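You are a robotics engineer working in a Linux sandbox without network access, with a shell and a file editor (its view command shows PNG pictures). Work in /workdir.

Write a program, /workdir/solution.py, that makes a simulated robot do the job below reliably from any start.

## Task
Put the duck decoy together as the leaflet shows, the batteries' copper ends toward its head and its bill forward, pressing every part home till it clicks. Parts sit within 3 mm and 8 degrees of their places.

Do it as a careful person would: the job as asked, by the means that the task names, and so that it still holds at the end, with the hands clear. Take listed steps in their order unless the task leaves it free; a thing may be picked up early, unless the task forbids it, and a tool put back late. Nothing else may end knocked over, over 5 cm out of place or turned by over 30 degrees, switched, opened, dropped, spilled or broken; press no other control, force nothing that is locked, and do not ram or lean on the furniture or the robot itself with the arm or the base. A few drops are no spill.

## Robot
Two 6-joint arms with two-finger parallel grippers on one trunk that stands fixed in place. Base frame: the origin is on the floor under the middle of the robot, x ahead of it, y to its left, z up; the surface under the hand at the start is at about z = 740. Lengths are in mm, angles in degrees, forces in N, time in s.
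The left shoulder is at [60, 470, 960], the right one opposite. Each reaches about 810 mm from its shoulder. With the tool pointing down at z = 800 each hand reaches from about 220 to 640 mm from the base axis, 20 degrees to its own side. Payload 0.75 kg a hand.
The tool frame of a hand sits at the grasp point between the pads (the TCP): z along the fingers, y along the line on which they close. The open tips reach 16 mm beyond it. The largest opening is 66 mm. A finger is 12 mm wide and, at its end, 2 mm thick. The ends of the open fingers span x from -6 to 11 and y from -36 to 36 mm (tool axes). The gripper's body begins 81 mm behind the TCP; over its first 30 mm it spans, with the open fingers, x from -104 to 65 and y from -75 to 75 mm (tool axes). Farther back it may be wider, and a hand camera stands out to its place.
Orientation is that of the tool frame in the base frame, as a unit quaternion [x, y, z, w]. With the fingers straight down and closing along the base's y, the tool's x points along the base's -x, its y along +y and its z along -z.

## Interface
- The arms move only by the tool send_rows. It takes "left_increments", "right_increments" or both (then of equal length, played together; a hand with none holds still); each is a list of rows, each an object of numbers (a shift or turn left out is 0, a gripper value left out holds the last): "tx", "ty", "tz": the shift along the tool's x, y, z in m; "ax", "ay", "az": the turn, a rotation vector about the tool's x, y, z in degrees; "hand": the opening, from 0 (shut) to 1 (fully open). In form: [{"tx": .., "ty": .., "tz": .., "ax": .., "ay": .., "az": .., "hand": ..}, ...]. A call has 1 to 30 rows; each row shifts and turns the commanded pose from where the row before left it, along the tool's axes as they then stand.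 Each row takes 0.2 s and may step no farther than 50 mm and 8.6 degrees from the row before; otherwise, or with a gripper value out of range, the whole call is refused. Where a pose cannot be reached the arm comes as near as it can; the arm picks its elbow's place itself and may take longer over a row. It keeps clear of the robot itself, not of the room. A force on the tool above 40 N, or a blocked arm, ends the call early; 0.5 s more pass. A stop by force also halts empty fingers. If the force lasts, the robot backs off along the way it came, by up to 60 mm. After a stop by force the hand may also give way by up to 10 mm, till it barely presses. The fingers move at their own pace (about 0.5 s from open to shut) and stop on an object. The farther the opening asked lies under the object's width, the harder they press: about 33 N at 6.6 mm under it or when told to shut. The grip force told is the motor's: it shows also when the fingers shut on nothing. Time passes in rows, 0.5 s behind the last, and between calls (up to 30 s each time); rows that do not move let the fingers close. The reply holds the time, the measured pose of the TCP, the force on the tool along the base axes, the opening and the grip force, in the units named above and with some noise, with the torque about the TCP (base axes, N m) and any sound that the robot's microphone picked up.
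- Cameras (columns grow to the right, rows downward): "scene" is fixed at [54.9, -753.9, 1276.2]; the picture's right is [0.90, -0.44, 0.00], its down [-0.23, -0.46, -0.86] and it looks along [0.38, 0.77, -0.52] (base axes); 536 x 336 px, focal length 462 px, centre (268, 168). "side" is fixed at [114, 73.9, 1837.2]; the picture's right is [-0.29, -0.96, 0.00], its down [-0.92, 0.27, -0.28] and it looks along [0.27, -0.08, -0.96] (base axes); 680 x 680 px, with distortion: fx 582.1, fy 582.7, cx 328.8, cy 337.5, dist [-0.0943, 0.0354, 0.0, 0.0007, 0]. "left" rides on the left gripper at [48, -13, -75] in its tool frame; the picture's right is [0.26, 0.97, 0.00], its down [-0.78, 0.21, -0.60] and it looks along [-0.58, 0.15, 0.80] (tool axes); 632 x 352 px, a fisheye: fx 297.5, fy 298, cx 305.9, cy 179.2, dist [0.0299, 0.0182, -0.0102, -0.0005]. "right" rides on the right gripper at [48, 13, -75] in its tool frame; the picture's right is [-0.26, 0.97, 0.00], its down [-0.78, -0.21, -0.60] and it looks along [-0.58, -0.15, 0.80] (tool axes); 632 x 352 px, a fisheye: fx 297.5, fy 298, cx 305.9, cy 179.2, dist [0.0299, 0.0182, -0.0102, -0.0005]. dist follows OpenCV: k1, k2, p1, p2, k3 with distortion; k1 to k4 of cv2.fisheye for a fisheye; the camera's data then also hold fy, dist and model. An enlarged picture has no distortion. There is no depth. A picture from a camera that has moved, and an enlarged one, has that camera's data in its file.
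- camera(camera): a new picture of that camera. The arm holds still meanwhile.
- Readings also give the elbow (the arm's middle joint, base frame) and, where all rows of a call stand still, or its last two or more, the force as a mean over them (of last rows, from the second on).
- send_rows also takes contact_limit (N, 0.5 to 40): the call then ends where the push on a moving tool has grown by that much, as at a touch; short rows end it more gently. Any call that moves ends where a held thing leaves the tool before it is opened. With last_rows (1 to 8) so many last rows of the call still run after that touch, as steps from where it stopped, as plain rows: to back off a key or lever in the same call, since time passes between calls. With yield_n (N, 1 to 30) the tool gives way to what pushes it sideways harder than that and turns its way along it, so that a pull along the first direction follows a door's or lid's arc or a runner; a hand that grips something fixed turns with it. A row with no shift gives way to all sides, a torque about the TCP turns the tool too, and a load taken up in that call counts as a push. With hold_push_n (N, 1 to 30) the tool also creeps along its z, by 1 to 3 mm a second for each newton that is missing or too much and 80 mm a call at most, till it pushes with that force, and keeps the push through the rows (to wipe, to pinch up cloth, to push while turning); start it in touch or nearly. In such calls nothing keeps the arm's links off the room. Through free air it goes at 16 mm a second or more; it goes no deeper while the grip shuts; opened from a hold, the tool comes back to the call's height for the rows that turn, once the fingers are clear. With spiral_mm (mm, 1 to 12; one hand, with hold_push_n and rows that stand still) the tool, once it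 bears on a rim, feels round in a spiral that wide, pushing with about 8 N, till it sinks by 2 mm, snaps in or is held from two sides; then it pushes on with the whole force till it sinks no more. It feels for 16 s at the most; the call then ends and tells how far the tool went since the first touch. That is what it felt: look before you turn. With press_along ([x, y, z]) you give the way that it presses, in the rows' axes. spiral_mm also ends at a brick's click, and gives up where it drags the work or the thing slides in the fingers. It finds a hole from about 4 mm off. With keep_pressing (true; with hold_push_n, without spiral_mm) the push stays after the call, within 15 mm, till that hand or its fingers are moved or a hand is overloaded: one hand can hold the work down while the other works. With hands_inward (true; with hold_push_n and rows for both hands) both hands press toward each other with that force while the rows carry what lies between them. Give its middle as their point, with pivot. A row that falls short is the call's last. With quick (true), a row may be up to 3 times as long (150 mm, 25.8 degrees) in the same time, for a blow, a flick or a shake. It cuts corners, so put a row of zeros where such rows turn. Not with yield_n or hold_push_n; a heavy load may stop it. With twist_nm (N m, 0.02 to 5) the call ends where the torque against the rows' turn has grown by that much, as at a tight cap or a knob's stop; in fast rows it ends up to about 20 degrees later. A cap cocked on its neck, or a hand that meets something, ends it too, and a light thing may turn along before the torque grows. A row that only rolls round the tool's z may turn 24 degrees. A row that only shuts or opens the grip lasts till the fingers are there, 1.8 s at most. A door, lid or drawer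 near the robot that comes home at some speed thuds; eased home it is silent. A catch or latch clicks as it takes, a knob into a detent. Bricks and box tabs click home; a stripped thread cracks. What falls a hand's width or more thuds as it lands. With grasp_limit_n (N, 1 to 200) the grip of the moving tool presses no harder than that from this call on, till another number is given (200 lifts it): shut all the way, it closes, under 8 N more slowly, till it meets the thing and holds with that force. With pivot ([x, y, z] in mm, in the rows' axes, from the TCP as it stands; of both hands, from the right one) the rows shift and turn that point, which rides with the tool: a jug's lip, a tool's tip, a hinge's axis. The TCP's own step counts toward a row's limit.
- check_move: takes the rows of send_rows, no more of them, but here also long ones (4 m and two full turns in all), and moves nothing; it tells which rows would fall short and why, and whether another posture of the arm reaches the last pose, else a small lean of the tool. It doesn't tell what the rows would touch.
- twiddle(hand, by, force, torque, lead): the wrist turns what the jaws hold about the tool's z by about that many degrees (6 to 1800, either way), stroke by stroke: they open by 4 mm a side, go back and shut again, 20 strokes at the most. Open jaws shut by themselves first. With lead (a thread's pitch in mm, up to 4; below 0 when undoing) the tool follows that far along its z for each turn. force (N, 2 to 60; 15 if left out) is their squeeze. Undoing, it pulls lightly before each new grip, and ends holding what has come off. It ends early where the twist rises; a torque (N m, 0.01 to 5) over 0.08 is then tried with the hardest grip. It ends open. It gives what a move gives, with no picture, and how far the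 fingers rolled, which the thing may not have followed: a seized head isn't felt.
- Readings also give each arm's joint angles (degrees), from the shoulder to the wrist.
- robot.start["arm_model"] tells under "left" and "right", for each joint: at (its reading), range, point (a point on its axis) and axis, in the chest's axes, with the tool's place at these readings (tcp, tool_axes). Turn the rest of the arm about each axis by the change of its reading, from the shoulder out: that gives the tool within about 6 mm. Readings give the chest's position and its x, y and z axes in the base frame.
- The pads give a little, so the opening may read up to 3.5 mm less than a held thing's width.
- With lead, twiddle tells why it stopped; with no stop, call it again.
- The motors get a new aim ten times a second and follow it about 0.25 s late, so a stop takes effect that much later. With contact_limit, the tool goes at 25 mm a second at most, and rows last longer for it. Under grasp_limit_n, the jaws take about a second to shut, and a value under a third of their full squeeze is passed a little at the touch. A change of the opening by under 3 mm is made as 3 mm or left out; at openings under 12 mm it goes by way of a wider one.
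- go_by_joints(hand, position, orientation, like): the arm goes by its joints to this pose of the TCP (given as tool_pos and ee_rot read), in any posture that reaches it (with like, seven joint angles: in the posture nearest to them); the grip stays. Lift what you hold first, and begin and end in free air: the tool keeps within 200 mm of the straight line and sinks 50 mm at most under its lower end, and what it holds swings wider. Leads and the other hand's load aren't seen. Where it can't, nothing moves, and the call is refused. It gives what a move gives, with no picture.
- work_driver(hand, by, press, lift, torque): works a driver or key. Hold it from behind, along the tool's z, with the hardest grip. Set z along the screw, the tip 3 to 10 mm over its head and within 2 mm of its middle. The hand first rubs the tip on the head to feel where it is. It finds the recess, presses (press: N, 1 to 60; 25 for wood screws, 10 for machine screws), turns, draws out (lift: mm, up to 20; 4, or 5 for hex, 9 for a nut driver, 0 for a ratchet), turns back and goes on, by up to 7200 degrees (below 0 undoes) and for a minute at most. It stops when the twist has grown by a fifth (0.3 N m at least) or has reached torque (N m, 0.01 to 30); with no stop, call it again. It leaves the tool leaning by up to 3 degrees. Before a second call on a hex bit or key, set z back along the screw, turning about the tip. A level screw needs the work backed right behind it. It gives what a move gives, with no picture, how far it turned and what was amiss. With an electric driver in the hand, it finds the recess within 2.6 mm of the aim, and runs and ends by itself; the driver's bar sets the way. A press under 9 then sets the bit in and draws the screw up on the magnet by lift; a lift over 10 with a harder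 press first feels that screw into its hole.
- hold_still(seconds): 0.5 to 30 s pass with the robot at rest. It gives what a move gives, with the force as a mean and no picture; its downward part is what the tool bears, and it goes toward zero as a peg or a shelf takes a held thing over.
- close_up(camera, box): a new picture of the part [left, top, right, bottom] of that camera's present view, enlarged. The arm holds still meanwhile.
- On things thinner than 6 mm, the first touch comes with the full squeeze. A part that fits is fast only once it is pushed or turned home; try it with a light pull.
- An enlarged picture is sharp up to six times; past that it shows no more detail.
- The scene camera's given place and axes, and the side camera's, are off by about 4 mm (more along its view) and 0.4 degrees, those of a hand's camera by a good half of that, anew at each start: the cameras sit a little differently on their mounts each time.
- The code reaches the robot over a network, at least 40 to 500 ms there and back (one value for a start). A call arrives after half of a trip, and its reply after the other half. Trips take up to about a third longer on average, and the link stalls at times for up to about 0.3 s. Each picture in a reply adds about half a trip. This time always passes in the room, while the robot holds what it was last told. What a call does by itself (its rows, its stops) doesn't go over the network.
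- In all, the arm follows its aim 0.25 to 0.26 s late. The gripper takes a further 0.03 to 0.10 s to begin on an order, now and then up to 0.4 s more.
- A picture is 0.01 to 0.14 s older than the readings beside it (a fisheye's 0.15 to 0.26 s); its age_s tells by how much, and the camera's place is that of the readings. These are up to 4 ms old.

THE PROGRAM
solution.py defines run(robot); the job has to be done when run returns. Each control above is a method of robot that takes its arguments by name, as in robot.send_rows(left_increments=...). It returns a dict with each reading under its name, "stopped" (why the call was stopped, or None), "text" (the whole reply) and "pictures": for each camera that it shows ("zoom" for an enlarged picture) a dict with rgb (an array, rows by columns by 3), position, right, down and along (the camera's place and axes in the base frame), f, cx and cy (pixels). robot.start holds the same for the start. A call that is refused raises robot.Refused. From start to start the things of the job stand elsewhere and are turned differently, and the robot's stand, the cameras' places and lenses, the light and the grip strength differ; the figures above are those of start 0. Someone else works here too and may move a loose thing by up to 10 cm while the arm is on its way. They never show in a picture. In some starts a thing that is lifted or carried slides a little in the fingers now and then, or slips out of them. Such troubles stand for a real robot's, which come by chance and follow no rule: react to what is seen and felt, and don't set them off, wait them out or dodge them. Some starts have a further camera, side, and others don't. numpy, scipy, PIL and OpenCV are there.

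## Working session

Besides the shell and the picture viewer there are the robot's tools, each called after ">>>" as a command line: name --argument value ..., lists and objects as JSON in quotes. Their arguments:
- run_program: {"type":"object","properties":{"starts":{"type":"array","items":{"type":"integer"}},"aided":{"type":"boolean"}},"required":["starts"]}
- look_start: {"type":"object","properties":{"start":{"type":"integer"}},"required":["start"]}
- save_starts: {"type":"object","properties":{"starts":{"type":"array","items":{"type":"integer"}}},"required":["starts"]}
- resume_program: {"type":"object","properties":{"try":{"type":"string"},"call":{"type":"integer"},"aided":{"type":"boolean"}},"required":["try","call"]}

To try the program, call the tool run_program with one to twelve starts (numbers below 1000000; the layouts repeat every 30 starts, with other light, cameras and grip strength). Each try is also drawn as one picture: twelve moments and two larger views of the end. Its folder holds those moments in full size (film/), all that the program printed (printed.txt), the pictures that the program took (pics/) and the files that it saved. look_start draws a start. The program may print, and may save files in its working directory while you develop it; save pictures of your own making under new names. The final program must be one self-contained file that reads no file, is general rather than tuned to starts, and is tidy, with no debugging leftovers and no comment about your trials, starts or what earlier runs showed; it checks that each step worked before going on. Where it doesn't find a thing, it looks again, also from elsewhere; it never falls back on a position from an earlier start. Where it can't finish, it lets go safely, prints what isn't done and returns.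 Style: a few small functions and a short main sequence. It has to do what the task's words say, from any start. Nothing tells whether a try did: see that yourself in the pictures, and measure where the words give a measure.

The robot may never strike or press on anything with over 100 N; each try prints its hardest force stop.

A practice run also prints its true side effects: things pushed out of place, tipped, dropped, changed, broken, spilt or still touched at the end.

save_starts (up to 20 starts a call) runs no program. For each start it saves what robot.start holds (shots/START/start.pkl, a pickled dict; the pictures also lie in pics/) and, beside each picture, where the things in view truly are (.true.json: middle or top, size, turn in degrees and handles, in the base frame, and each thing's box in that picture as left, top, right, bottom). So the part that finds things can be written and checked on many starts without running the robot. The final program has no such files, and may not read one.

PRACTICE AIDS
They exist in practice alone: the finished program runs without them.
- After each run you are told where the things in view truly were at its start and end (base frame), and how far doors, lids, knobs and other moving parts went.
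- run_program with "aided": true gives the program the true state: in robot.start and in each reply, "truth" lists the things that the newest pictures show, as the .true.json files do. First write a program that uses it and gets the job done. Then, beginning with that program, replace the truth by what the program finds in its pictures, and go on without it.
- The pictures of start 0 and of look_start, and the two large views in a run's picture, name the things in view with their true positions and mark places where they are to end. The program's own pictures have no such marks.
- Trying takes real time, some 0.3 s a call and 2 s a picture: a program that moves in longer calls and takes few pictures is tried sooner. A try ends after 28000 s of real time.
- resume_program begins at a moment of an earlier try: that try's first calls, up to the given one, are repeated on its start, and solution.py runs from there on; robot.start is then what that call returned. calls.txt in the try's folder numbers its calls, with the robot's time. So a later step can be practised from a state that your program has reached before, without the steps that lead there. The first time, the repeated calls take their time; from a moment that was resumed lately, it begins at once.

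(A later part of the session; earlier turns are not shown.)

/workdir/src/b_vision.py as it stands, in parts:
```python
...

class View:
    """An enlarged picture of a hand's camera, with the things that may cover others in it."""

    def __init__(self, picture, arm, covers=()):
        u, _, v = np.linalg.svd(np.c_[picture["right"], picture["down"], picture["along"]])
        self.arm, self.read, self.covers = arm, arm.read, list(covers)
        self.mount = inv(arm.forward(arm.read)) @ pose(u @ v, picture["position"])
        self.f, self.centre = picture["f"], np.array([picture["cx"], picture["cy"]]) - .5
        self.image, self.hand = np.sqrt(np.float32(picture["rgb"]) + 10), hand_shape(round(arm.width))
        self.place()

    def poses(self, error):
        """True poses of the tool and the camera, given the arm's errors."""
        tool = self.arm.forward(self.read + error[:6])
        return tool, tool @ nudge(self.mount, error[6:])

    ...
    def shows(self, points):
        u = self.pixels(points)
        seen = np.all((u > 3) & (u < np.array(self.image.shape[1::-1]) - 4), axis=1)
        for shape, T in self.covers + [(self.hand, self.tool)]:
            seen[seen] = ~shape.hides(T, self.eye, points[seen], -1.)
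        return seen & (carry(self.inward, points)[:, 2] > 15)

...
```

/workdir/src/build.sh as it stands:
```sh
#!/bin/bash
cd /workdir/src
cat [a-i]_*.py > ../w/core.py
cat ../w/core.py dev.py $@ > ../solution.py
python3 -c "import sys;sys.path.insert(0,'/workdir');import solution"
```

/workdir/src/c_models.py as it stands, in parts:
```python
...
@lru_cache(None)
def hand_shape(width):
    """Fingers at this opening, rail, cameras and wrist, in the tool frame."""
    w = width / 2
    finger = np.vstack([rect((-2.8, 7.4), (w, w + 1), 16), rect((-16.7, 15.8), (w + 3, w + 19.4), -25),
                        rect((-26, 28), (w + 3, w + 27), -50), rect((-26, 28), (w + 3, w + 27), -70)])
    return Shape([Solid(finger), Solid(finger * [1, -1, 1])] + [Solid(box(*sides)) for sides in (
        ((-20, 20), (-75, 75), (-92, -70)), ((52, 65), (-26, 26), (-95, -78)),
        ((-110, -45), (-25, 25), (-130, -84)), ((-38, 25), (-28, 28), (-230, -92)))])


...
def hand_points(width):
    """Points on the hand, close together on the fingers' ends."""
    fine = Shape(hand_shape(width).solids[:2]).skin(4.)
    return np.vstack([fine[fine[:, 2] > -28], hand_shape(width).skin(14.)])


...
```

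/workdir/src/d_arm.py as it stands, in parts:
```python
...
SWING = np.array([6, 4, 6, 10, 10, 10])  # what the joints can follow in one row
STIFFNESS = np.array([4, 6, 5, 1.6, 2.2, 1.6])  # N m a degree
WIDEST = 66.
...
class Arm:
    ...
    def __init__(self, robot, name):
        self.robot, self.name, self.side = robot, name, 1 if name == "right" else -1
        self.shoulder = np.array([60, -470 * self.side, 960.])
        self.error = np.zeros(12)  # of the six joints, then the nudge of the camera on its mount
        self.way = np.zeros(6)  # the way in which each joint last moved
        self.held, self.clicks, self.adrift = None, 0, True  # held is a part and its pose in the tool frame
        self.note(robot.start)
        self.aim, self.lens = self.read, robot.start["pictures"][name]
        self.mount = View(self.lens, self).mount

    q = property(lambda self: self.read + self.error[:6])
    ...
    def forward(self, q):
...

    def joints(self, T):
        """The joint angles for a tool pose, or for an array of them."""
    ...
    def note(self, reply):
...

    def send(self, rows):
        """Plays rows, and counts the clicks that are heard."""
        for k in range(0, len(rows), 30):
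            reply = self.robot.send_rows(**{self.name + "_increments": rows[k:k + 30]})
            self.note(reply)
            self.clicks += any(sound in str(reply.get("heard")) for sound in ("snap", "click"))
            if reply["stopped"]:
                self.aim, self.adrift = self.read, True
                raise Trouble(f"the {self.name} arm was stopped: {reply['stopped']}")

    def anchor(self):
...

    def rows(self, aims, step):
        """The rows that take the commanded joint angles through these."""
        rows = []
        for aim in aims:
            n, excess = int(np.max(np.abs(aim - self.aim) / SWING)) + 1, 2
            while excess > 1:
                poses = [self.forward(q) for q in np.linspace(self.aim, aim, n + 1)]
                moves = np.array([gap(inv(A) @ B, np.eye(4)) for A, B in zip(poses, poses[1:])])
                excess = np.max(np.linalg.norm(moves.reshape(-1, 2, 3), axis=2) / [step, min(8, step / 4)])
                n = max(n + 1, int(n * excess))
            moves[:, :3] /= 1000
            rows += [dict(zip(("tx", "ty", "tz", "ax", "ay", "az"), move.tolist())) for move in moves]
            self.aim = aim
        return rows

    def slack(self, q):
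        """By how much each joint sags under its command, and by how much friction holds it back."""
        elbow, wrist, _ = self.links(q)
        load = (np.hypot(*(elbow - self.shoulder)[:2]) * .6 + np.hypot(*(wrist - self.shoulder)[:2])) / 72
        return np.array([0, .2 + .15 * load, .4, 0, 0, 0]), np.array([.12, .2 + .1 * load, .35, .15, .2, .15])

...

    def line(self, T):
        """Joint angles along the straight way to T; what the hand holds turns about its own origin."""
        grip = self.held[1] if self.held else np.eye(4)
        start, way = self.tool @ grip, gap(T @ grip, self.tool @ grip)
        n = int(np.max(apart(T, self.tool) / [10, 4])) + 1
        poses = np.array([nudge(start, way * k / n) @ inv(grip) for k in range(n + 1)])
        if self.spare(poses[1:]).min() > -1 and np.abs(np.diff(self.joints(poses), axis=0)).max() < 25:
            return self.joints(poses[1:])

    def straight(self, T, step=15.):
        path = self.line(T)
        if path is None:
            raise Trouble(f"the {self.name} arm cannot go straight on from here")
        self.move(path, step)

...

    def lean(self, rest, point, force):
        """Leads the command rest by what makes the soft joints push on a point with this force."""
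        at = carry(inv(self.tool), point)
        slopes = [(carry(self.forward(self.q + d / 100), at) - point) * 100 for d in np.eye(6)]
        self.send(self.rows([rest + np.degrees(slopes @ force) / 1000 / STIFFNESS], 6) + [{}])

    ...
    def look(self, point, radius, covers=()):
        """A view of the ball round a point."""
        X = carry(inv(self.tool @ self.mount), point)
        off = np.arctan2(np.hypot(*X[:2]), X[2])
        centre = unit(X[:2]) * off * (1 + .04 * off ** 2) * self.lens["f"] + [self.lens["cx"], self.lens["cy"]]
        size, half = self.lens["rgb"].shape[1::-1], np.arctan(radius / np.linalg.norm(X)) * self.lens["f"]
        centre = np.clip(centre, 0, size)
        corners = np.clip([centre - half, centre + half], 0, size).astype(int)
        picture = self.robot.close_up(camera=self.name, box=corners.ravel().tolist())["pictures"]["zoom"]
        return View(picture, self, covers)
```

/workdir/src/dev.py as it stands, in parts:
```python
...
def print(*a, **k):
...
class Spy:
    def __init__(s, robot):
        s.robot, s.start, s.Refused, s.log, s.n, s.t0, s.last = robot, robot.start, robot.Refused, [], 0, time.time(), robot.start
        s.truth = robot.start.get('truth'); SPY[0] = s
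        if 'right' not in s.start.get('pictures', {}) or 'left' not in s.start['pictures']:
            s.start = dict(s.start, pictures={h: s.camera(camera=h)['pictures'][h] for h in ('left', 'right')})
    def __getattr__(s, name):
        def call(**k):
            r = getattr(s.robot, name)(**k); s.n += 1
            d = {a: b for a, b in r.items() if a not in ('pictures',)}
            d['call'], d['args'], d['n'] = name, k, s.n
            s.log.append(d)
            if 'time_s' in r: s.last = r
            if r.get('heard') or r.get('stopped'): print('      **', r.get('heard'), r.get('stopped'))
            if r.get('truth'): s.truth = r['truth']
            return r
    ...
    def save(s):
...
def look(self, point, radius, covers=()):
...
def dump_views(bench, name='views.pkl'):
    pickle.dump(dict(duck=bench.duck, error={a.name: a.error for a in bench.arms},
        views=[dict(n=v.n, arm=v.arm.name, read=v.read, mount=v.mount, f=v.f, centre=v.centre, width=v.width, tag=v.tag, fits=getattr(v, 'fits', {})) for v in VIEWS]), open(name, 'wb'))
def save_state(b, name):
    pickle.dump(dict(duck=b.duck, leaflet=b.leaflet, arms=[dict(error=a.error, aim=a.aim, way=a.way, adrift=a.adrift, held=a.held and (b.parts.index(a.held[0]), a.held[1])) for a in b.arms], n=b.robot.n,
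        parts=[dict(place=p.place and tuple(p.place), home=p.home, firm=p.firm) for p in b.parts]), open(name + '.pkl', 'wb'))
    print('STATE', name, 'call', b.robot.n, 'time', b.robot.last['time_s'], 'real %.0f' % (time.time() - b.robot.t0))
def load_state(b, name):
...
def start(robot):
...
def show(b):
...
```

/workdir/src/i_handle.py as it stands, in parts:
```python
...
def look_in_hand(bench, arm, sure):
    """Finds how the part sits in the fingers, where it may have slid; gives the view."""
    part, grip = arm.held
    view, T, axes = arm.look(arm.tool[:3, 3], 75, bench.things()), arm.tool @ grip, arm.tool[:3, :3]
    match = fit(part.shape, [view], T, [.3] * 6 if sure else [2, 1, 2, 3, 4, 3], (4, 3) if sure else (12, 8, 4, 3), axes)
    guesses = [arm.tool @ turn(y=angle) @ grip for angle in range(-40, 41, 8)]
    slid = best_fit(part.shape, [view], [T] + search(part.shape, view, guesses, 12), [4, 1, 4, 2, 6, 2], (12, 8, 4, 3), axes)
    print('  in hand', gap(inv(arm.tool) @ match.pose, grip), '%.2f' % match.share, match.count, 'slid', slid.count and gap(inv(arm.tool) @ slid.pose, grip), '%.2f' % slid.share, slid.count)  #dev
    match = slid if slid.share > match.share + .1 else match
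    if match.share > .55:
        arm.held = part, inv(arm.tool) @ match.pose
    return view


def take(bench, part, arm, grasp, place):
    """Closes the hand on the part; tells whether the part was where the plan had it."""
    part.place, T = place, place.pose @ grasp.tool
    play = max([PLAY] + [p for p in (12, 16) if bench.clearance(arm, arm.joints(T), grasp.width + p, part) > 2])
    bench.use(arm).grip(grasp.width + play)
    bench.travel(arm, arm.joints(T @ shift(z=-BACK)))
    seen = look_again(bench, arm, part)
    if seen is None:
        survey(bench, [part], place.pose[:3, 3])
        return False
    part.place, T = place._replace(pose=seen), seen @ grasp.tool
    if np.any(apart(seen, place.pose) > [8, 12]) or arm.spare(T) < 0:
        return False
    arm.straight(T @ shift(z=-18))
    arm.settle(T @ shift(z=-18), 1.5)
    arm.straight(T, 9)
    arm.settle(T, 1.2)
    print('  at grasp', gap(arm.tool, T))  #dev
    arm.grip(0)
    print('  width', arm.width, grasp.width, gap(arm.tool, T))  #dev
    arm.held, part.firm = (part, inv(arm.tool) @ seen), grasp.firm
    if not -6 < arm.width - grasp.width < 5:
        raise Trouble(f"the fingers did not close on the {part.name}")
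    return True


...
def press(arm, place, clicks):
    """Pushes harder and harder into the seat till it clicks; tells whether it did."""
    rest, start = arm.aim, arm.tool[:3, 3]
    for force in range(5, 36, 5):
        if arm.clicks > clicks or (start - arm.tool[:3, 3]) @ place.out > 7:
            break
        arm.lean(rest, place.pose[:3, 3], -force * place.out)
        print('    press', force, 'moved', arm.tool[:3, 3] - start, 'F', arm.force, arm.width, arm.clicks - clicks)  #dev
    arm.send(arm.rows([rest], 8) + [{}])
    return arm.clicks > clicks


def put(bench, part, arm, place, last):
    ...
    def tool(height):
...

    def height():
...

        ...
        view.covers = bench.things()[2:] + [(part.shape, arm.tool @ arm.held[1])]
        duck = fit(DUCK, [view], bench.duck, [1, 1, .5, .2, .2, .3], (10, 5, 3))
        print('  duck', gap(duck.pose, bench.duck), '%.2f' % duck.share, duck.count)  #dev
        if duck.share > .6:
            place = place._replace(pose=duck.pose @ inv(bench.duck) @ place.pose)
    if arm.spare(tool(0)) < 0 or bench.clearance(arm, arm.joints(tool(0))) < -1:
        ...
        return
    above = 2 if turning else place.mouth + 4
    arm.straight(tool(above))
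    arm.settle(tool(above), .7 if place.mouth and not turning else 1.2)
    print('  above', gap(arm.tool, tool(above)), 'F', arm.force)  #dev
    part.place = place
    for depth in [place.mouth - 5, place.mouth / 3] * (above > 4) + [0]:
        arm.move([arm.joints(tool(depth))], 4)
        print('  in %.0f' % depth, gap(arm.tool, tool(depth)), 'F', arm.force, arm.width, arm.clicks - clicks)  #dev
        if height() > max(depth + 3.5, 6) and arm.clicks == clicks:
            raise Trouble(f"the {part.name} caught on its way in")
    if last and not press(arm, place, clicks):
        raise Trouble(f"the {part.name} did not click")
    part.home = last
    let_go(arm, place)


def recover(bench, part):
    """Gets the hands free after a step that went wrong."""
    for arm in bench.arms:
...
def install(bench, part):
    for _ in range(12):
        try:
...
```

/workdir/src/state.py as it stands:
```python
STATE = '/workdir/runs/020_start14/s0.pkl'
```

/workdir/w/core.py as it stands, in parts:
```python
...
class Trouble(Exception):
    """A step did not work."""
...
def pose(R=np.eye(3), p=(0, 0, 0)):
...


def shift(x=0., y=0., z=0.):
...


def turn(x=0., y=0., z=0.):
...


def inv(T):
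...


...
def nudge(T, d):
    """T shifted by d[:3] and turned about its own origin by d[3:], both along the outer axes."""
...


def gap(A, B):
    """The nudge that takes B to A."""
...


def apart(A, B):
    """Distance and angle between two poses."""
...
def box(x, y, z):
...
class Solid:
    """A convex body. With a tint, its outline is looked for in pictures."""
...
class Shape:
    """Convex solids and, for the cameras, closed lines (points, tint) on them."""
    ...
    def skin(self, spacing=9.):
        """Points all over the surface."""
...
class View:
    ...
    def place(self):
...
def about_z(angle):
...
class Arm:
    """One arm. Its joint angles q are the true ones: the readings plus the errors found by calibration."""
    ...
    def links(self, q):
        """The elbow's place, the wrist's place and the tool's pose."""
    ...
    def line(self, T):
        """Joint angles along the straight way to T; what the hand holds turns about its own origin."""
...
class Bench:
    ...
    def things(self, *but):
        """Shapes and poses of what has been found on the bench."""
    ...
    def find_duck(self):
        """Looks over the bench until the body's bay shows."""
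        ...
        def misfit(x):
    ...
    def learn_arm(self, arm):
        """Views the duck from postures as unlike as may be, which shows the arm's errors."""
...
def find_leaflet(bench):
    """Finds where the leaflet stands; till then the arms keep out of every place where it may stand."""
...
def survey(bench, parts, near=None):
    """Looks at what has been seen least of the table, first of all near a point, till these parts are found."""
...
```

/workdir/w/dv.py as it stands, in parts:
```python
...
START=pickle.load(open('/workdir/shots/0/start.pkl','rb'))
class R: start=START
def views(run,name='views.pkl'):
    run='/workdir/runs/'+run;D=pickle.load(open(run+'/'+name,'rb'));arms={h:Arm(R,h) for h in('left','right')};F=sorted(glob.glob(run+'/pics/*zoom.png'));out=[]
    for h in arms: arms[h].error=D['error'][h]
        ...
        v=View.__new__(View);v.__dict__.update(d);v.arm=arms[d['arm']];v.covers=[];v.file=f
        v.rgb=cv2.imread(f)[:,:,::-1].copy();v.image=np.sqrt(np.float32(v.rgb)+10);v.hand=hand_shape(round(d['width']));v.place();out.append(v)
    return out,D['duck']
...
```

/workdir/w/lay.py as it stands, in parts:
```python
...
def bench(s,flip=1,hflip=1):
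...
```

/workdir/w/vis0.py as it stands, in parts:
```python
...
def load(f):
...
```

```bash
cd /workdir/src; python3 - <<'E'
import re
def sub(f,a,b):
    s=open(f).read(); assert s.count(a)==1,(f,a,s.count(a)); open(f,'w').write(s.replace(a,b))
sub('b_vision.py','''        u, _, v = np.linalg.svd(np.c_[picture["right"], picture["down"], picture["along"]])
        self.arm, self.read, self.covers = arm, arm.read, list(covers)
        self.mount = inv(arm.forward(arm.read)) @ pose(u @ v, picture["position"])
        self.f, self.centre = picture["f"], np.array([picture["cx"], picture["cy"]]) - .5
        self.image, self.hand = np.sqrt(np.float32(picture["rgb"]) + 10), hand_shape(round(arm.width))
''','''        self.arm, self.read, self.covers = arm, arm.read, list(covers)
        self.f, self.centre = picture["f"], np.array([picture["cx"], picture["cy"]]) - .5
        self.image, self.fingers = np.sqrt(np.float32(picture["rgb"]) + 10), finger_shape(round(arm.width))
''')
sub('b_vision.py','tool @ nudge(self.mount, error[6:])','tool @ nudge(self.arm.mount, error[6:])')
sub('b_vision.py','[(self.hand, self.tool)]','[(self.fingers, self.tool)]')
sub('b_vision.py','''class View:''','''def camera_pose(picture):
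    u, _, v = np.linalg.svd(np.c_[picture["right"], picture["down"], picture["along"]])
    return pose(u @ v, picture["position"])


class View:''')
sub('c_models.py','''def hand_shape(width):
    """Fingers at this opening, rail, cameras and wrist, in the tool frame."""
''','''def finger_shape(width):
    """The fingers at this opening, in the tool frame."""
''')
sub('c_models.py','''    return Shape([Solid(finger), Solid(finger * [1, -1, 1])] + [Solid(box(*sides)) for sides in (
''','''    return Shape([Solid(finger), Solid(finger * [1, -1, 1])])


@lru_cache(None)
def hand_shape(width):
    """The fingers with their rail, the cameras and the wrist."""
    return Shape(finger_shape(width).solids + [Solid(box(*sides)) for sides in (
''')
sub('c_models.py','Shape(hand_shape(width).solids[:2]).skin(4.)','finger_shape(width).skin(4.)')
sub('d_arm.py','''        self.note(robot.start)
        self.aim, self.lens = self.read, robot.start["pictures"][name]
        self.mount = View(self.lens, self).mount
''','''        self.note(robot.hold_still(seconds=1.5))
        self.aim, self.lens = self.read, robot.camera(camera=name)["pictures"][name]
        self.mount = inv(self.forward(self.read)) @ camera_pose(self.lens)
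''')
sub('d_arm.py','''    def send(self, rows):
        """Plays rows, and counts the clicks that are heard."""
        for k in range(0, len(rows), 30):
            reply = self.robot.send_rows(**{self.name + "_increments": rows[k:k + 30]})
            self.note(reply)
            self.clicks += any(sound in str(reply.get("heard")) for sound in ("snap", "click"))
            if reply["stopped"]:
                self.aim, self.adrift = self.read, True
                raise Trouble(f"the {self.name} arm was stopped: {reply['stopped']}")
''','''    def play(self, rows, **how):
        """Plays rows and counts the clicks that are heard; gives the reason if they were stopped."""
        reply = self.robot.send_rows(**{self.name + "_increments": rows}, **how)
        self.note(reply)
        self.clicks += any(sound in str(reply.get("heard")) for sound in ("snap", "click"))
        if reply["stopped"] or how:
            self.aim, self.adrift = self.read, True
        return reply["stopped"]

    def send(self, rows):
        for k in range(0, len(rows), 30):
            stopped = self.play(rows[k:k + 30])
            if stopped:
                raise Trouble(f"the {self.name} arm was stopped: {stopped}")

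    def feel(self, way, force):
        """Presses along a way, feels round for the hole, and pushes on into it with this force."""
        self.play([{}] * 3, hold_push_n=force, spiral_mm=4, press_along=(way @ self.forward(self.read)[:3, :3]).tolist())
''')
sub('d_arm.py','''        picture = self.robot.close_up(camera=self.name, box=corners.ravel().tolist())["pictures"]["zoom"]
''','''        picture = self.robot.close_up(camera=self.name, box=corners.ravel().tolist())["pictures"]["zoom"]
        self.read = self.joints(camera_pose(picture) @ inv(self.mount))
''')
sub('dev.py','''        if 'right' not in s.start.get('pictures', {}) or 'left' not in s.start['pictures']:
            s.start = dict(s.start, pictures={h: s.camera(camera=h)['pictures'][h] for h in ('left', 'right')})
''','')
sub('dev.py','mount=v.mount','mount=v.arm.mount')
sub('dev.py',"print('      **', r.get('heard'), r.get('stopped'))","print('      **', r.get('heard'), str(r.get('stopped'))[:70], [v for k, v in r.items() if 'since the first' in k])")
sub('../w/dv.py',"v.hand=hand_shape(round(d['width']))","v.fingers=finger_shape(round(d['width']));v.arm.mount=d['mount']")
sub('../w/dv.py',"class R: start=START","class R:\n    start=START\n    hold_still=camera=staticmethod(lambda **k:START)")
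E
cat > x4.py <<'E'
def run(robot):
    b = start(robot); load_state(b, STATE); arm=b.arms[1]
    def watch(tag,T,n=4):
        out=[gap(arm.tool,T)[:3].round(1).tolist()]
        for _ in range(n):
            arm.note(b.robot.hold_still(seconds=.5)); out.append(gap(arm.tool,T)[:3].round(1).tolist())
        print(tag,b.robot.last['time_s'],*out)
    T0=arm.tool
    for d in [(0,0,60),(0,0,20),(0,0,5),(0,0,40),(30,0,40),(0,30,40),(0,0,40),(0,0,0)]:
        T=shift(*d)@T0; arm.straight(T); watch(d,T)
        for k in range(3):
            goal=arm.joints(T); miss=goal-arm.q; q=arm.q
            arm.send(arm.rows([arm.aim+miss],30)+[{}]); watch('   fix %s'%miss.round(2).tolist(),T,2)
    b.robot.save()
E
echo "STATE = '/workdir/runs/022_start14/s2.pkl'" > state.py; ./build.sh state.py x4.py
```

```text
(no output)
```

>>> resume_program --try "022_start14" --call 194

```text
start 14: the program ran to its end; ended at 614 s after 116 calls; force stops 0; side effects: none; picture: runs/024_start14/film.png
truly, at the start (base frame, mm): decoy battery middle [529.0, -147.0, 756.0], turned -167.0 degrees; decoy battery middle [464.0, -83.0, 753.0], turned -101.0 degrees; remote receiver middle [567.0, 422.0, 747.0], turned 78.0 degrees; battery hatch middle [496.0, 254.0, 752.0], turned -137.0 degrees; duck head middle [451.0, -200.0, 759.0], turned -58.0 degrees; decoy wing middle [316.0, 340.0, 759.0], turned 0.0 degrees; decoy wing middle [316.0, -150.0, 759.0], turned 180.0 degrees; duck decoy leaflet middle [707.0, 153.0, 873.0], turned -88.0 degrees
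truly, at the end (base frame, mm): decoy battery middle [411.0, 95.0, 849.0], turned 0.0 degrees; decoy battery middle [265.0, 15.0, 753.0], turned 29.0 degrees; remote receiver middle [567.0, 422.0, 747.0], turned 78.0 degrees; battery hatch middle [496.0, 254.0, 752.0], turned -137.0 degrees; duck head middle [473.0, -124.0, 759.0], turned -58.0 degrees; decoy wing middle [316.0, 340.0, 759.0], turned 0.0 degrees; decoy wing middle [316.0, -150.0, 759.0], turned 180.0 degrees; duck decoy leaflet middle [707.0, 153.0, 873.0], turned -88.0 degrees; brown fuse middle [323.0, -515.0, 762.0], turned 0.0 degrees; yellow fuse middle [363.0, -515.0, 762.0], turned 0.0 degrees; green fuse middle [403.0, -515.0, 762.0], turned 0.0 degrees; orange fuse middle [443.0, -515.0, 762.0], turned 0.0 degrees; red fuse middle [483.0, -515.0, 762.0], turned 0.0 degrees; white fuse middle [523.0, -515.0, 762.0], turned 0.0 degrees; fuse block lid middle [550.0, -720.0, 767.0], turned -90.0 degrees
```

```bash
cd /workdir/runs; cat 024_start14/dev.txt | cut -c1-200
```

```text
203 (0, 0, 60) 462.2 [1.9, -0.5, 0.3] [2.0, -0.4, 1.1] [2.1, -0.6, 2.1] [2.2, -0.6, 2.4] [2.3, -0.4, 3.0]
206    fix [0.19, -0.27, 1.02, -0.1, -0.51, 0.11] 466.3 [1.2, 0.6, 1.8] [1.0, 0.6, 2.0] [1.0, 1.1, 2.5]
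209    fix [0.18, 0.18, 0.17, -0.02, -0.19, -0.02] 470.4 [-0.3, -0.4, 2.4] [-0.5, -0.4, 2.4] [-0.6, -0.4, 2.5]
212    fix [-0.1, 0.24, 0.06, 0.07, -0.07, -0.3] 474.5 [-0.7, -0.4, 2.2] [-0.7, -0.4, 2.6] [-0.7, -0.4, 2.9]
217 (0, 0, 20) 482.6 [1.7, -1.2, 4.1] [1.8, -1.1, 3.6] [1.8, -0.9, 3.1] [1.8, -0.9, 2.7] [1.8, -0.8, 2.2]
220    fix [0.06, -0.16, 0.7, 0.08, -0.3, -0.1] 486.7 [0.6, 0.8, -1.6] [0.5, 0.9, -2.1] [0.5, 1.0, -2.5]
223    fix [0.1, -0.19, -0.15, 0.06, 0.09, -0.06] 490.8 [0.3, 0.9, -2.7] [0.2, 0.9, -3.0] [0.0, 0.9, -3.2]
226    fix [0.05, -0.28, -0.13, 0.05, 0.0, -0.11] 494.9 [-0.1, 0.8, -3.3] [-0.1, 0.7, -3.3] [-0.2, 0.7, -3.3]
231 (0, 0, 5) 501.9 [1.9, -0.5, 4.5] [2.1, -0.4, 3.8] [2.0, -0.3, 3.3] [2.0, -0.4, 2.8] [1.9, -0.3, 2.3]
234    fix [0.2, -0.11, 0.64, -0.17, -0.35, 0.37] 506.1 [0.8, 1.2, -0.8] [0.6, 1.3, -1.3] [0.7, 1.5, -1.7]
237    fix [0.18, -0.18, -0.02, -0.02, -0.13, -0.26] 510.1 [-0.6, 0.5, -1.9] [-0.8, 0.5, -2.1] [-0.9, 0.4, -2.3]
240    fix [-0.07, -0.08, -0.3, 0.07, 0.14, -0.3] 514.3 [-0.7, 0.2, -2.4] [-0.5, 0.1, -2.6] [-0.5, 0.1, -2.7]
245 (0, 0, 40) 521.9 [1.2, -0.2, -0.2] [1.6, -0.2, 0.9] [1.8, -0.4, 1.7] [2.0, -0.3, 2.5] [2.2, -0.4, 3.0]
248    fix [0.12, -0.18, 0.87, 0.06, -0.45, 0.06] 526.0 [0.9, 0.2, 1.9] [0.8, 0.4, 2.0] [0.8, 0.5, 2.2]
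251    fix [0.11, 0.14, 0.19, -0.02, -0.16, 0.05] 530.1 [0.6, 0.8, 0.4] [0.4, 0.9, 0.5] [0.3, 0.9, 0.6]
254    fix [0.1, 0.26, -0.33, -0.02, 0.23, 0.04] 534.2 [0.3, 0.9, 0.9] [0.4, 0.9, 1.3] [0.4, 0.7, 1.6]
259 (30, 0, 40) 541.7 [0.8, -0.0, 3.3] [1.1, -0.1, 3.5] [1.3, -0.1, 3.6] [1.5, -0.1, 3.7] [1.7, -0.1, 3.7]
262    fix [0.14, 0.16, 0.41, -0.06, -0.03, 0.29] 545.8 [0.7, 0.5, 0.8] [0.8, 0.4, 1.0] [1.0, 0.3, 1.1]
265    fix [0.12, -0.57, 1.23, -0.06, -1.09, 0.28] 549.9 [1.0, -0.4, 0.4] [0.8, -0.4, -0.1] [0.9, -0.6, -0.4]
268    fix [0.01, -0.65, 1.08, 0.03, -0.79, -0.41] 554.0 [0.0, 0.2, -9.3] [0.0, 0.2, -9.4] [-0.1, 0.2, -9.5]
273 (0, 30, 40) 561.9 [1.4, -0.3, -0.9] [1.4, -0.1, -0.8] [1.4, 0.1, -0.7] [1.4, 0.2, -0.5] [1.6, 0.4, -0.1]
276    fix [0.11, -0.26, 0.41, 0.12, -0.26, -0.16] 566.0 [0.6, 0.1, 0.6] [0.4, 0.2, 0.7] [0.3, 0.3, 0.8]
279    fix [0.1, 0.25, -0.26, -0.13, 0.31, 0.32] 570.2 [-0.7, 1.4, 1.7] [-0.6, 1.1, 2.4] [-0.4, 0.8, 2.8]
282    fix [0.06, 0.29, 0.06, -0.05, -0.3, 0.27] 574.3 [-0.3, 0.7, 3.2] [-0.4, 0.6, 3.5] [-0.3, 0.4, 3.7]
287 (0, 0, 40) 581.8 [2.3, 0.7, 3.2] [2.3, 0.4, 3.4] [2.3, 0.2, 3.5] [2.3, -0.2, 3.7] [2.3, -0.3, 3.7]
290    fix [0.2, -0.02, 0.74, -0.1, -0.31, 0.38] 585.9 [0.6, -1.3, 2.5] [0.4, -1.2, 2.0] [0.1, -1.0, 1.5]
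293    fix [-0.03, -0.09, 0.44, -0.1, -0.27, 0.15] 590.0 [0.1, -0.9, 1.1] [-0.0, -0.9, 0.6] [-0.2, -0.8, 0.2]
296    fix [-0.07, -0.23, 0.44, -0.02, -0.37, -0.36] 594.1 [0.2, -0.3, -1.9] [0.1, -0.2, -2.4] [0.1, -0.3, -2.8]
301 (0, 0, 0) 601.7 [1.2, -1.4, 3.8] [1.0, -1.2, 3.3] [0.3, -1.6, 2.6] [0.3, -1.4, 2.1] [0.3, -1.1, 1.8]
304    fix [-0.06, -0.02, 0.39, 0.01, -0.2, -0.06] 605.8 [0.3, -1.0, 1.4] [0.2, -0.9, 1.0] [0.1, -0.8, 0.6]
307    fix [-0.05, -0.12, 0.32, 0.0, -0.2, -0.05] 609.9 [-0.2, -0.3, -0.9] [-0.2, -0.1, -1.4] [-0.4, -0.1, -2.0]
310    fix [-0.04, -0.17, -0.1, -0.01, 0.1, -0.04] 614.0 [-0.4, -0.0, -2.3] [-0.3, 0.2, -2.6] [-0.4, 0.3, -2.9]
310 calls 310 real 75 s robot 614.0
```

```bash
cd /workdir/runs; ls 024_start14 024_start14/film; sed -n '190,197p' 024_start14/calls.txt | cut -c1-150; sed -n '190,197p' 022_start14/calls.txt | cut -c1-150
```

```text
024_start14:
calls.txt
dev.txt
film
film.png
log.pkl
pics
printed.txt
solution.py

024_start14/film:
00_182s.png
01_206s.png
02_230s.png
03_256s.png
04_285s.png
05_320s.png
06_377s.png
07_420s.png
08_469s.png
09_522s.png
10_579s.png
11_614s.png
190 440.1 s send_rows
191 441.5 s send_rows
192 444.2 s send_rows
193 447.0 s send_rows
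194 447.4 s close_up
195 449.9 s hold_still
196 450.4 s camera
197 453.0 s hold_still
190 441.2 s send_rows
191 442.5 s send_rows
192 444.8 s send_rows
193 447.6 s send_rows
194 448.0 s close_up
195 452.0 s send_rows
196 456.4 s send_rows
197 456.7 s close_up
```

View /workdir/runs/024_start14/film.png

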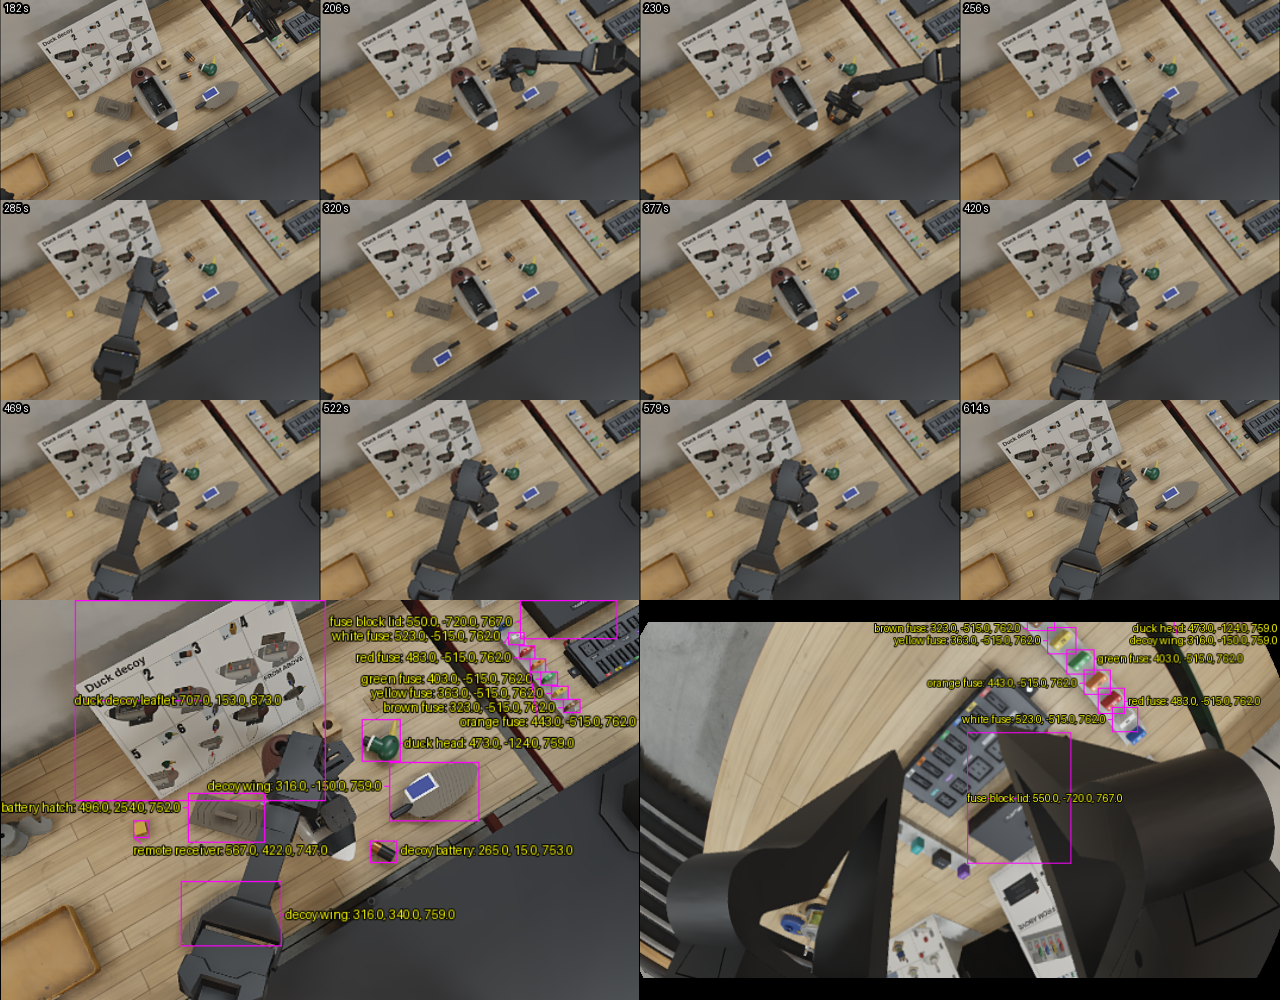

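```bash
cd /workdir/w; export OMP_NUM_THREADS=1 OPENBLAS_NUM_THREADS=1; cat > jm.py <<'E'
from dv import *
import sys
def series(run,h,aim0=None):
    a=Arm(R,h);L=pickle.load(open(f'/workdir/runs/{run}/log.pkl','rb'));C=None if aim0 is None else a.forward(aim0);ev=[];tl=None
    for d in L:
        if 'time_s' not in d: continue
        a.note(d);t=d['time_s'];aims=[]
        if d['call']=='go_by_joints' and d['args']['hand']==h:
            C=pose(Rotation.from_quat(d['args']['orientation']).as_matrix(),d['args']['position']);ev.append((t,'reset',a.joints(C),a.read,a.force));continue
        if C is None: continue
        rows=d['args'].get(h+'_increments',[]) if d['call']=='send_rows' else []
        if d.get('stopped') and rows: C=None;continue
        for r in rows:
            C=C@shift(*[r.get(k,0)*1000 for k in('tx','ty','tz')])@turn(*[r.get(k,0) for k in('ax','ay','az')]);aims.append(a.joints(C))
        ev.append((t,'go',aims,a.read,a.force))
    return a,ev
def loads(a,q):
    e,w,T=a.links(q);r=lambda p:np.dot((p-a.shoulder)[:2],about_z(a.side*q[0])[:2,0])
    return r(e)/300,(r(w)-r(e))/300,(r(T[:3,3])-r(w))/200
def simulate(a,ev,j,p):
    out=[];q=aim=tl=None
    def step(aim,q,dt,g):
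        s=p[0]+p[1]*g[0]+p[2]*g[1]+p[3]*g[2];f=abs(p[4]+p[5]*abs(g[0]*(j==1)*1.5+g[1]));x=np.clip(q-aim-s,-f,f);return aim+s+x*np.exp(-dt/abs(p[6]))
    for t,kind,aims,read,F,G in ev:
        if kind=='reset': q,aim,tl,g=read[j],aims[j],t,G[0];continue
        q=step(aim,q,max(t-tl-.2*len(aims)-.25,0),g)
        for A,g in zip(aims,G): aim=A[j];q=step(aim,q,.2,g)
        q=step(aim,q,.25,g);out.append(q-read[j]);q=read[j]*.0+q;tl=t
    return np.array(out)
if __name__=='__main__':
  for spec in sys.argv[1:]:
    run,h,*st=spec.split(',');aim0=pickle.load(open('/workdir/runs/'+st[0]+'.pkl','rb'))['arms'][h=='left']['aim'] if st else None
    a,ev=series(run,h,aim0)
    if st: ev=[(ev[0][0],'reset',aim0,ev[0][3],0)]+ev[1:]
    ev=[e+([loads(a,x) for x in ([e[2]] if e[1]=='reset' else e[2])],) for e in ev]
    print(run,h,len(ev))
    for j in range(6):
        r=least_squares(lambda p:np.r_[simulate(a,ev,j,p),p[1:4]*.05,p[5]*.05,(p[6]-5)*.005],[0,0,0,0,.3,0,5],loss='soft_l1',f_scale=.1);e=simulate(a,ev,j,r.x)
        print('  ',j,r.x,'med err %.2f 90%% %.2f'%(np.median(abs(e)),np.percentile(abs(e),90)))
E
python3 jm.py 024_start14,left,022_start14/s2 022_start14,left,020_start14/s0 020_start14,left 020_start14,right 020_start2,left 020_start9,right
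```

```text
024_start14 left 114
   0 [ 1.44  0.09 -1.63  0.33 -0.28  0.49 10.13] med err 0.03 90% 0.09
   1 [-2.17  2.29  2.07  1.52  3.15 -0.89 28.52] med err 0.08 90% 0.19
   2 [ 3.38 -1.74 -2.51  0.87 -1.18  1.7   6.33] med err 0.11 90% 0.52
   3 [-0.51 -0.58  0.83 -0.49  0.3   0.    9.34] med err 0.05 90% 0.10
   4 [ 0.55  0.09 -0.24 -0.46 -0.01  0.29  8.23] med err 0.08 90% 0.39
   5 [ 4.75  0.47 -5.55  4.38 -1.05  1.22 22.37] med err 0.08 90% 0.25
022_start14 left 267
   0 [-0.25 -0.25  0.37 -0.98  0.11  0.13  3.3 ] med err 0.06 90% 0.21
   1 [ 0.18  1.31  0.66  1.06  0.56  0.4  31.07] med err 0.10 90% 0.27
   2 [-0.38 -0.42  0.61  0.28  0.39 -0.01  3.88] med err 0.11 90% 0.37
   3 [-0.23 -0.11  0.2   1.12 -0.11  0.5   1.89] med err 0.06 90% 0.22
   4 [ 0.71  0.24 -0.87  1.48 -0.25  0.49 17.93] med err 0.15 90% 0.46
   5 [ 0.05 -0.16 -0.03 -1.57  0.65 -0.42  2.9 ] med err 0.13 90% 0.40
020_start14 left 34
   0 [-1.89  0.3   1.73  0.21 -0.38  0.58 10.9 ] med err 0.05 90% 0.48
   1 [ 0.89  0.67  0.16 -0.21  0.47  0.42 51.56] med err 0.10 90% 0.36
   2 [-2.01  1.    1.8   1.04  1.25 -0.81  1.62] med err 0.11 90% 0.64
   3 [ 1.84 -0.19 -1.81  0.04  0.8  -0.62  8.29] med err 0.05 90% 0.21
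   4 [ 1.69 -0.61 -1.39 -0.62 -1.33  1.6   5.06] med err 0.11 90% 0.61
   5 [-1.71  0.44  1.54  0.15  0.77  0.08  0.44] med err 0.06 90% 0.42
020_start14 right 32
   0 [ 0.49 -0.6   0.04 -0.39  1.1  -0.83  1.24] med err 0.06 90% 0.24
   1 [ 0.96  1.34 -0.22  0.07  0.44  0.41 33.5 ] med err 0.08 90% 0.17
   2 [-3.18 -0.42  3.29  0.96  1.89 -1.36  3.54] med err 0.10 90% 0.21
   3 [-2.7  -0.19  2.57  0.22  0.15  0.18  6.19] med err 0.06 90% 0.19
   4 [ 1.02  0.24 -0.73 -0.57 -0.24  0.5  13.95] med err 0.05 90% 0.16
   5 [ 1.12 -0.65 -0.64  0.27  0.77 -0.11  0.45] med err 0.03 90% 0.27
020_start2 left 49
   0 [-0.37 -0.1   0.36  0.14 -0.32  0.51  5.28] med err 0.12 90% 0.22
   1 [-1.34  1.34  2.08  0.53  0.47  0.37 68.9 ] med err 0.07 90% 0.23
   2 [ 2.12 -0.29 -1.61 -0.47  0.16  0.38 93.56] med err 0.12 90% 0.33
   3 [ 1.6  -0.1  -1.66  0.21 -0.22  0.32  5.19] med err 0.09 90% 0.26
   4 [ 0.05  0.03 -0.11  0.31  0.18 -0.01 17.35] med err 0.13 90% 0.38
   5 [-1.97  0.12  1.99  0.12  2.59 -2.27  1.06] med err 0.08 90% 0.37
020_start9 right 46
   0 [ 0.1  -0.21  0.13 -0.33 -0.57  0.72  4.73] med err 0.05 90% 0.13
   1 [-0.87  1.01  1.68  0.38  0.47  0.33 28.14] med err 0.08 90% 0.21
   2 [ 0.78 -0.08 -0.62 -0.07  0.13  0.25 16.44] med err 0.09 90% 0.29
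   3 [-4.36 -0.41  4.32  1.22  1.72 -1.58 20.56] med err 0.09 90% 0.22
   4 [-1.72 -0.18  1.81  0.42  1.16 -1.38  5.77] med err 0.15 90% 0.27
   5 [ 0.25 -0.02  0.16 -1.32  8.65 -8.37  1.74] med err 0.15 90% 0.27
```

```bash
cd /workdir/w; export OMP_NUM_THREADS=1 OPENBLAS_NUM_THREADS=1; cat > jm2.py <<'E'
from jm import *
aim0=pickle.load(open('/workdir/runs/022_start14/s2.pkl','rb'))['arms'][1]['aim']
a,ev=series('024_start14','left',aim0);aim=aim0;Tt=[];A=[];Q=[]
for t,k,aims,read,F in ev:
    if aims: aim=aims[-1]
    Tt.append(t);A.append(aim);Q.append(read)
Tt,A,Q=map(np.array,(Tt,A,Q));im=np.full((900,1400,3),255,np.uint8)
for j in range(6):
    y0=75+150*j;cv2.line(im,(0,y0),(1400,y0),(200,200,200));e=Q[:,j]-A[:,j];off=np.median(e)*(j==1)
    cv2.putText(im,'j%d off %.2f, +-1deg=60px'%(j,off),(5,y0-55),0,.5,(0,0,0))
    for k in range(len(Tt)):
        x=int((Tt[k]-Tt[0])*8.3)+10;cv2.circle(im,(x,int(y0-(e[k]-off)*60)),3,(0,0,255),-1)
        if k and abs(A[k,j]-A[k-1,j])>1e-3: cv2.line(im,(x-5,y0),(x-5,int(y0-np.clip(A[k,j]-A[k-1,j],-1.1,1.1)*60)),(255,0,0),2)
cv2.imwrite('a.png',im)
E
python3 jm2.py
```

```text
(no output)
```

View /workdir/w/a.png

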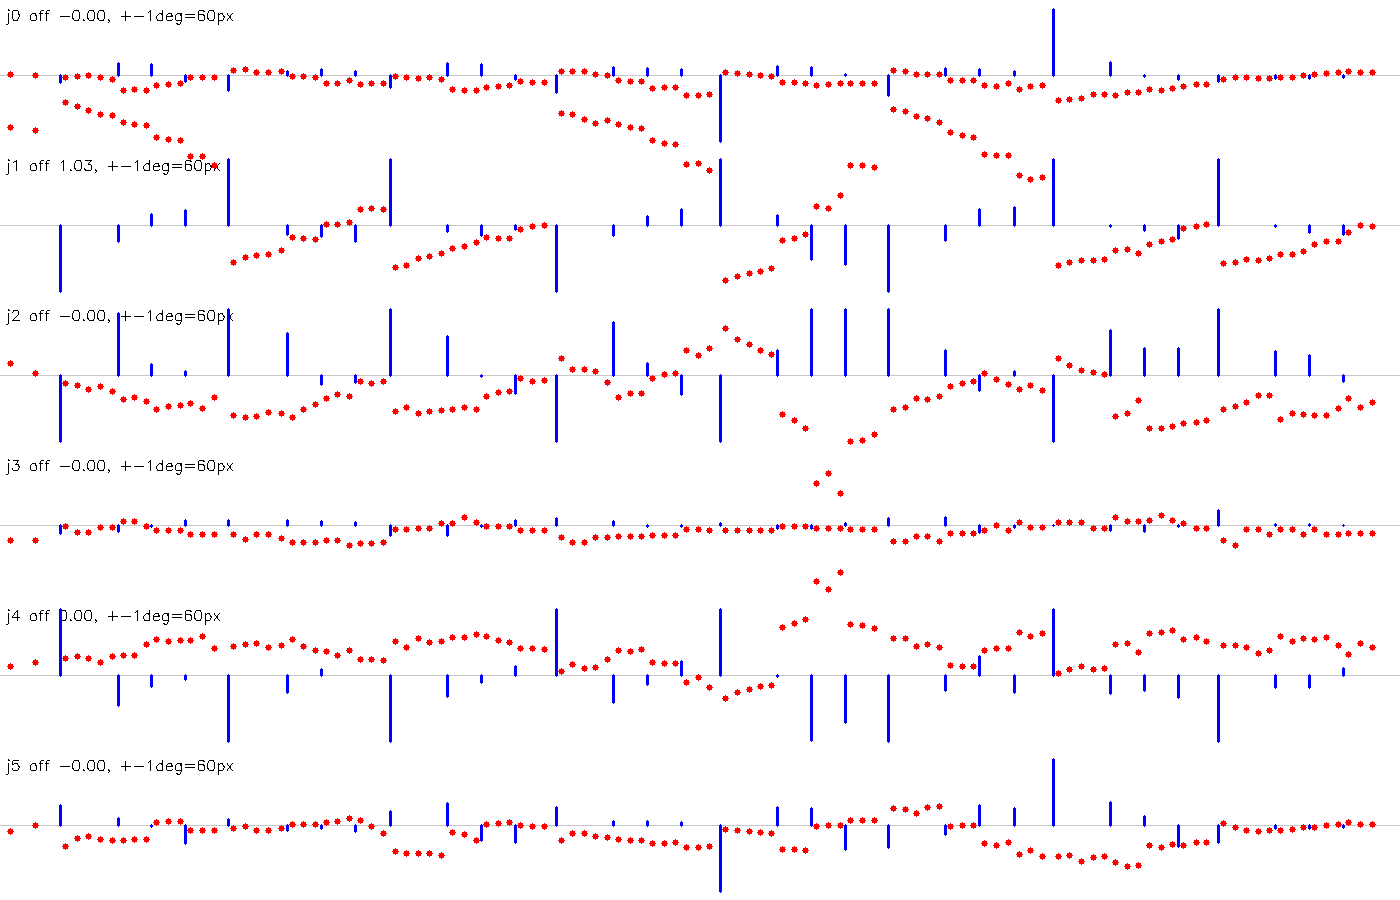

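```bash
cd /workdir/src; cat > ../w/ed.py <<'E'
def sub(f,a,b):
    f='/workdir/src/'+f;s=open(f).read(); assert s.count(a)==1,(f,a,s.count(a)); open(f,'w').write(s.replace(a,b))
def between(f,a,z,b):
    """replace from a up to (not including) z"""
    f='/workdir/src/'+f;s=open(f).read(); assert s.count(a)==1,(f,a,s.count(a)); i=s.index(a); k=s.index(z,i+len(a)) if z else len(s); open(f,'w').write(s[:i]+b+s[k:])
E
cd ../w; python3 - <<'E'
from ed import *
between('d_arm.py','    def slack(self, q):','    def line(self, T):','''    def command(self, q, way):
        """The command that holds the joints at q, ahead of their sag and of the friction of those that move a way."""
        elbow, wrist, _ = self.links(q)
        load = (np.hypot(*(elbow - self.shoulder)[:2]) * .6 + np.hypot(*(wrist - self.shoulder)[:2])) / 72
        sag, friction = np.array([[0, .2 + .16 * load, .25, 0, 0, 0], [.15, .2 + .12 * load, .38, .15, .2, .15]])
        return q - self.error[:6] - sag + way * friction + (self.trim[0] * (1 - way) + self.trim[1] * (1 + way)) / 2

    def move(self, path, step, learn=False):
        """Moves through these joint angles; in free air it can learn from what it misses."""
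        rows, last, way = [], self.q, np.zeros(6)
        for q in path:
            moving = np.abs(q - last) > FINE
            turned, way = np.any(moving & (np.sign(q - last) != way)), np.where(moving, np.sign(q - last), way)
            rows += self.rows(self.command(last, way * .9), 30) if turned and step < 20 else []
            rows += self.rows(self.command(q, way), step)
            last = np.where(moving, q, last)
        self.send(rows + [{}])
        self.trim += learn * .7 * np.clip(path[-1] - self.q, -.5, .5) * [way < 0, way > 0]

''')
between('d_arm.py','    def rows(self, aims, step):','    def command','''    def rows(self, aim, step):
        """The rows that take the commanded joint angles to these."""
        n, excess = int(np.max(np.abs(aim - self.aim) / SWING)) + 1, 2
        while excess > 1:
            poses = [self.forward(q) for q in np.linspace(self.aim, aim, n + 1)]
            moves = np.array([gap(inv(A) @ B, np.eye(4)) for A, B in zip(poses, poses[1:])])
            excess = np.max(np.linalg.norm(moves.reshape(-1, 2, 3), axis=2) / [step, min(8, step / 4)])
            n = max(n + 1, int(n * excess))
        self.aim, moves[:, :3] = aim, moves[:, :3] / 1000
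        return [dict(zip(("tx", "ty", "tz", "ax", "ay", "az"), move.tolist())) for move in moves]

''')
between('d_arm.py','    def straight(self','    def lean(','''    def straight(self, T, step=15., learn=False):
        path = self.line(T)
        if path is None:
            raise Trouble(f"the {self.name} arm cannot go straight on from here")
        self.move(path, step, learn)

    def settle(self, T, tolerance):
        """Goes straight to T through free air, and works off what friction has left of the way."""
        for _ in range(5):
            self.straight(T, learn=True)
            print('     settle', gap(self.tool, T)[:3], self.trim[:, :3].round(2).tolist())  #dev
            if np.all(apart(self.tool, T) < tolerance):
                break

''')
sub('d_arm.py','self.rows([rest + np.degrees(slopes @ force) / 1000 / STIFFNESS], 6)','self.rows(rest + np.degrees(slopes @ force) / 1000 / STIFFNESS, 6)')
sub('d_arm.py','''        self.way = np.zeros(6)  # the way in which each joint last moved
''','''        self.trim = np.zeros((2, 6))  # what the commands lack for joints that move down, and up
''')
sub('d_arm.py','''STIFFNESS =''','''FINE = np.array([.05, .05, .07, .12, .12, .3])  # the least move that is worth making
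STIFFNESS =''')
sub('dev.py','way=a.way','trim=a.trim')
sub('i_handle.py','''    arm.straight(T @ shift(z=-18))
    arm.settle(T @ shift(z=-18), 1.5)
    arm.straight(T, 9)
    arm.settle(T, 1.2)
''','''    arm.settle(T @ shift(z=-18), 1.5)
    arm.straight(T, 9)
''')
sub('i_handle.py','arm.rows([rest], 8)','arm.rows(rest, 8)')
sub('i_handle.py','arm.look(arm.tool[:3, 3], 75, bench.things()), arm.tool @ grip, arm.tool[:3, :3]','arm.look(arm.tool[:3, 3], 75), arm.tool @ grip, arm.tool[:3, :3]')
between('i_handle.py','''    above = 2 if turning''','''    part.home = last''','''    above = 2 if turning else place.mouth + 4
    arm.settle(tool(above), 1. if place.mouth and not turning else 1.5)
    print('  above', gap(arm.tool, tool(above)), 'F', arm.force)  #dev
    part.place = place
    for depth in [place.mouth - 3, place.mouth / 3] * (above > 4) + [0]:
        arm.straight(tool(depth), 5)
        print('  in %.0f' % depth, gap(arm.tool, tool(depth)), 'F', arm.force, arm.width, arm.clicks - clicks)  #dev
        if height() > depth + 3.5:
            break
    for force in (12, 20, 30) if last else (5, 5) * bool(place.mouth):
        if arm.clicks == clicks and (last or height() > 5):
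            arm.feel(-out, force)
            print('  felt', force, gap(arm.tool, tool(0)), 'F', arm.force, arm.width, arm.clicks - clicks)  #dev
    if height() > 6 and arm.clicks == clicks:
        raise Trouble(f"the {part.name} caught on its way in")
    if last and not press(arm, place, clicks):
        raise Trouble(f"the {part.name} did not click")
''')
E
cd ../src; cat > x5.py <<'E'
def run(robot):
    b = start(robot)
    try:
        b.find_duck()
        for arm in b.arms: b.learn_arm(arm)
        print('duck', gap(b.duck, np.eye(4)), b.misfit.max(), b.arms[0].error, b.arms[1].error)
        find_leaflet(b)
        survey(b, b.parts); show(b)
        for k, p in enumerate(b.parts):
            save_state(b, 's%d' % k); install(b, p)
    except Exception: print(traceback.format_exc())
    finally:
        b.robot.save(); dump_views(b); builtins.print([p.name for p in b.parts if not p.home])
E
sed -i 's/for _ in range(12):/for _ in range(8):/' i_handle.py; ./build.sh x5.py
```

```text
(no output)
```

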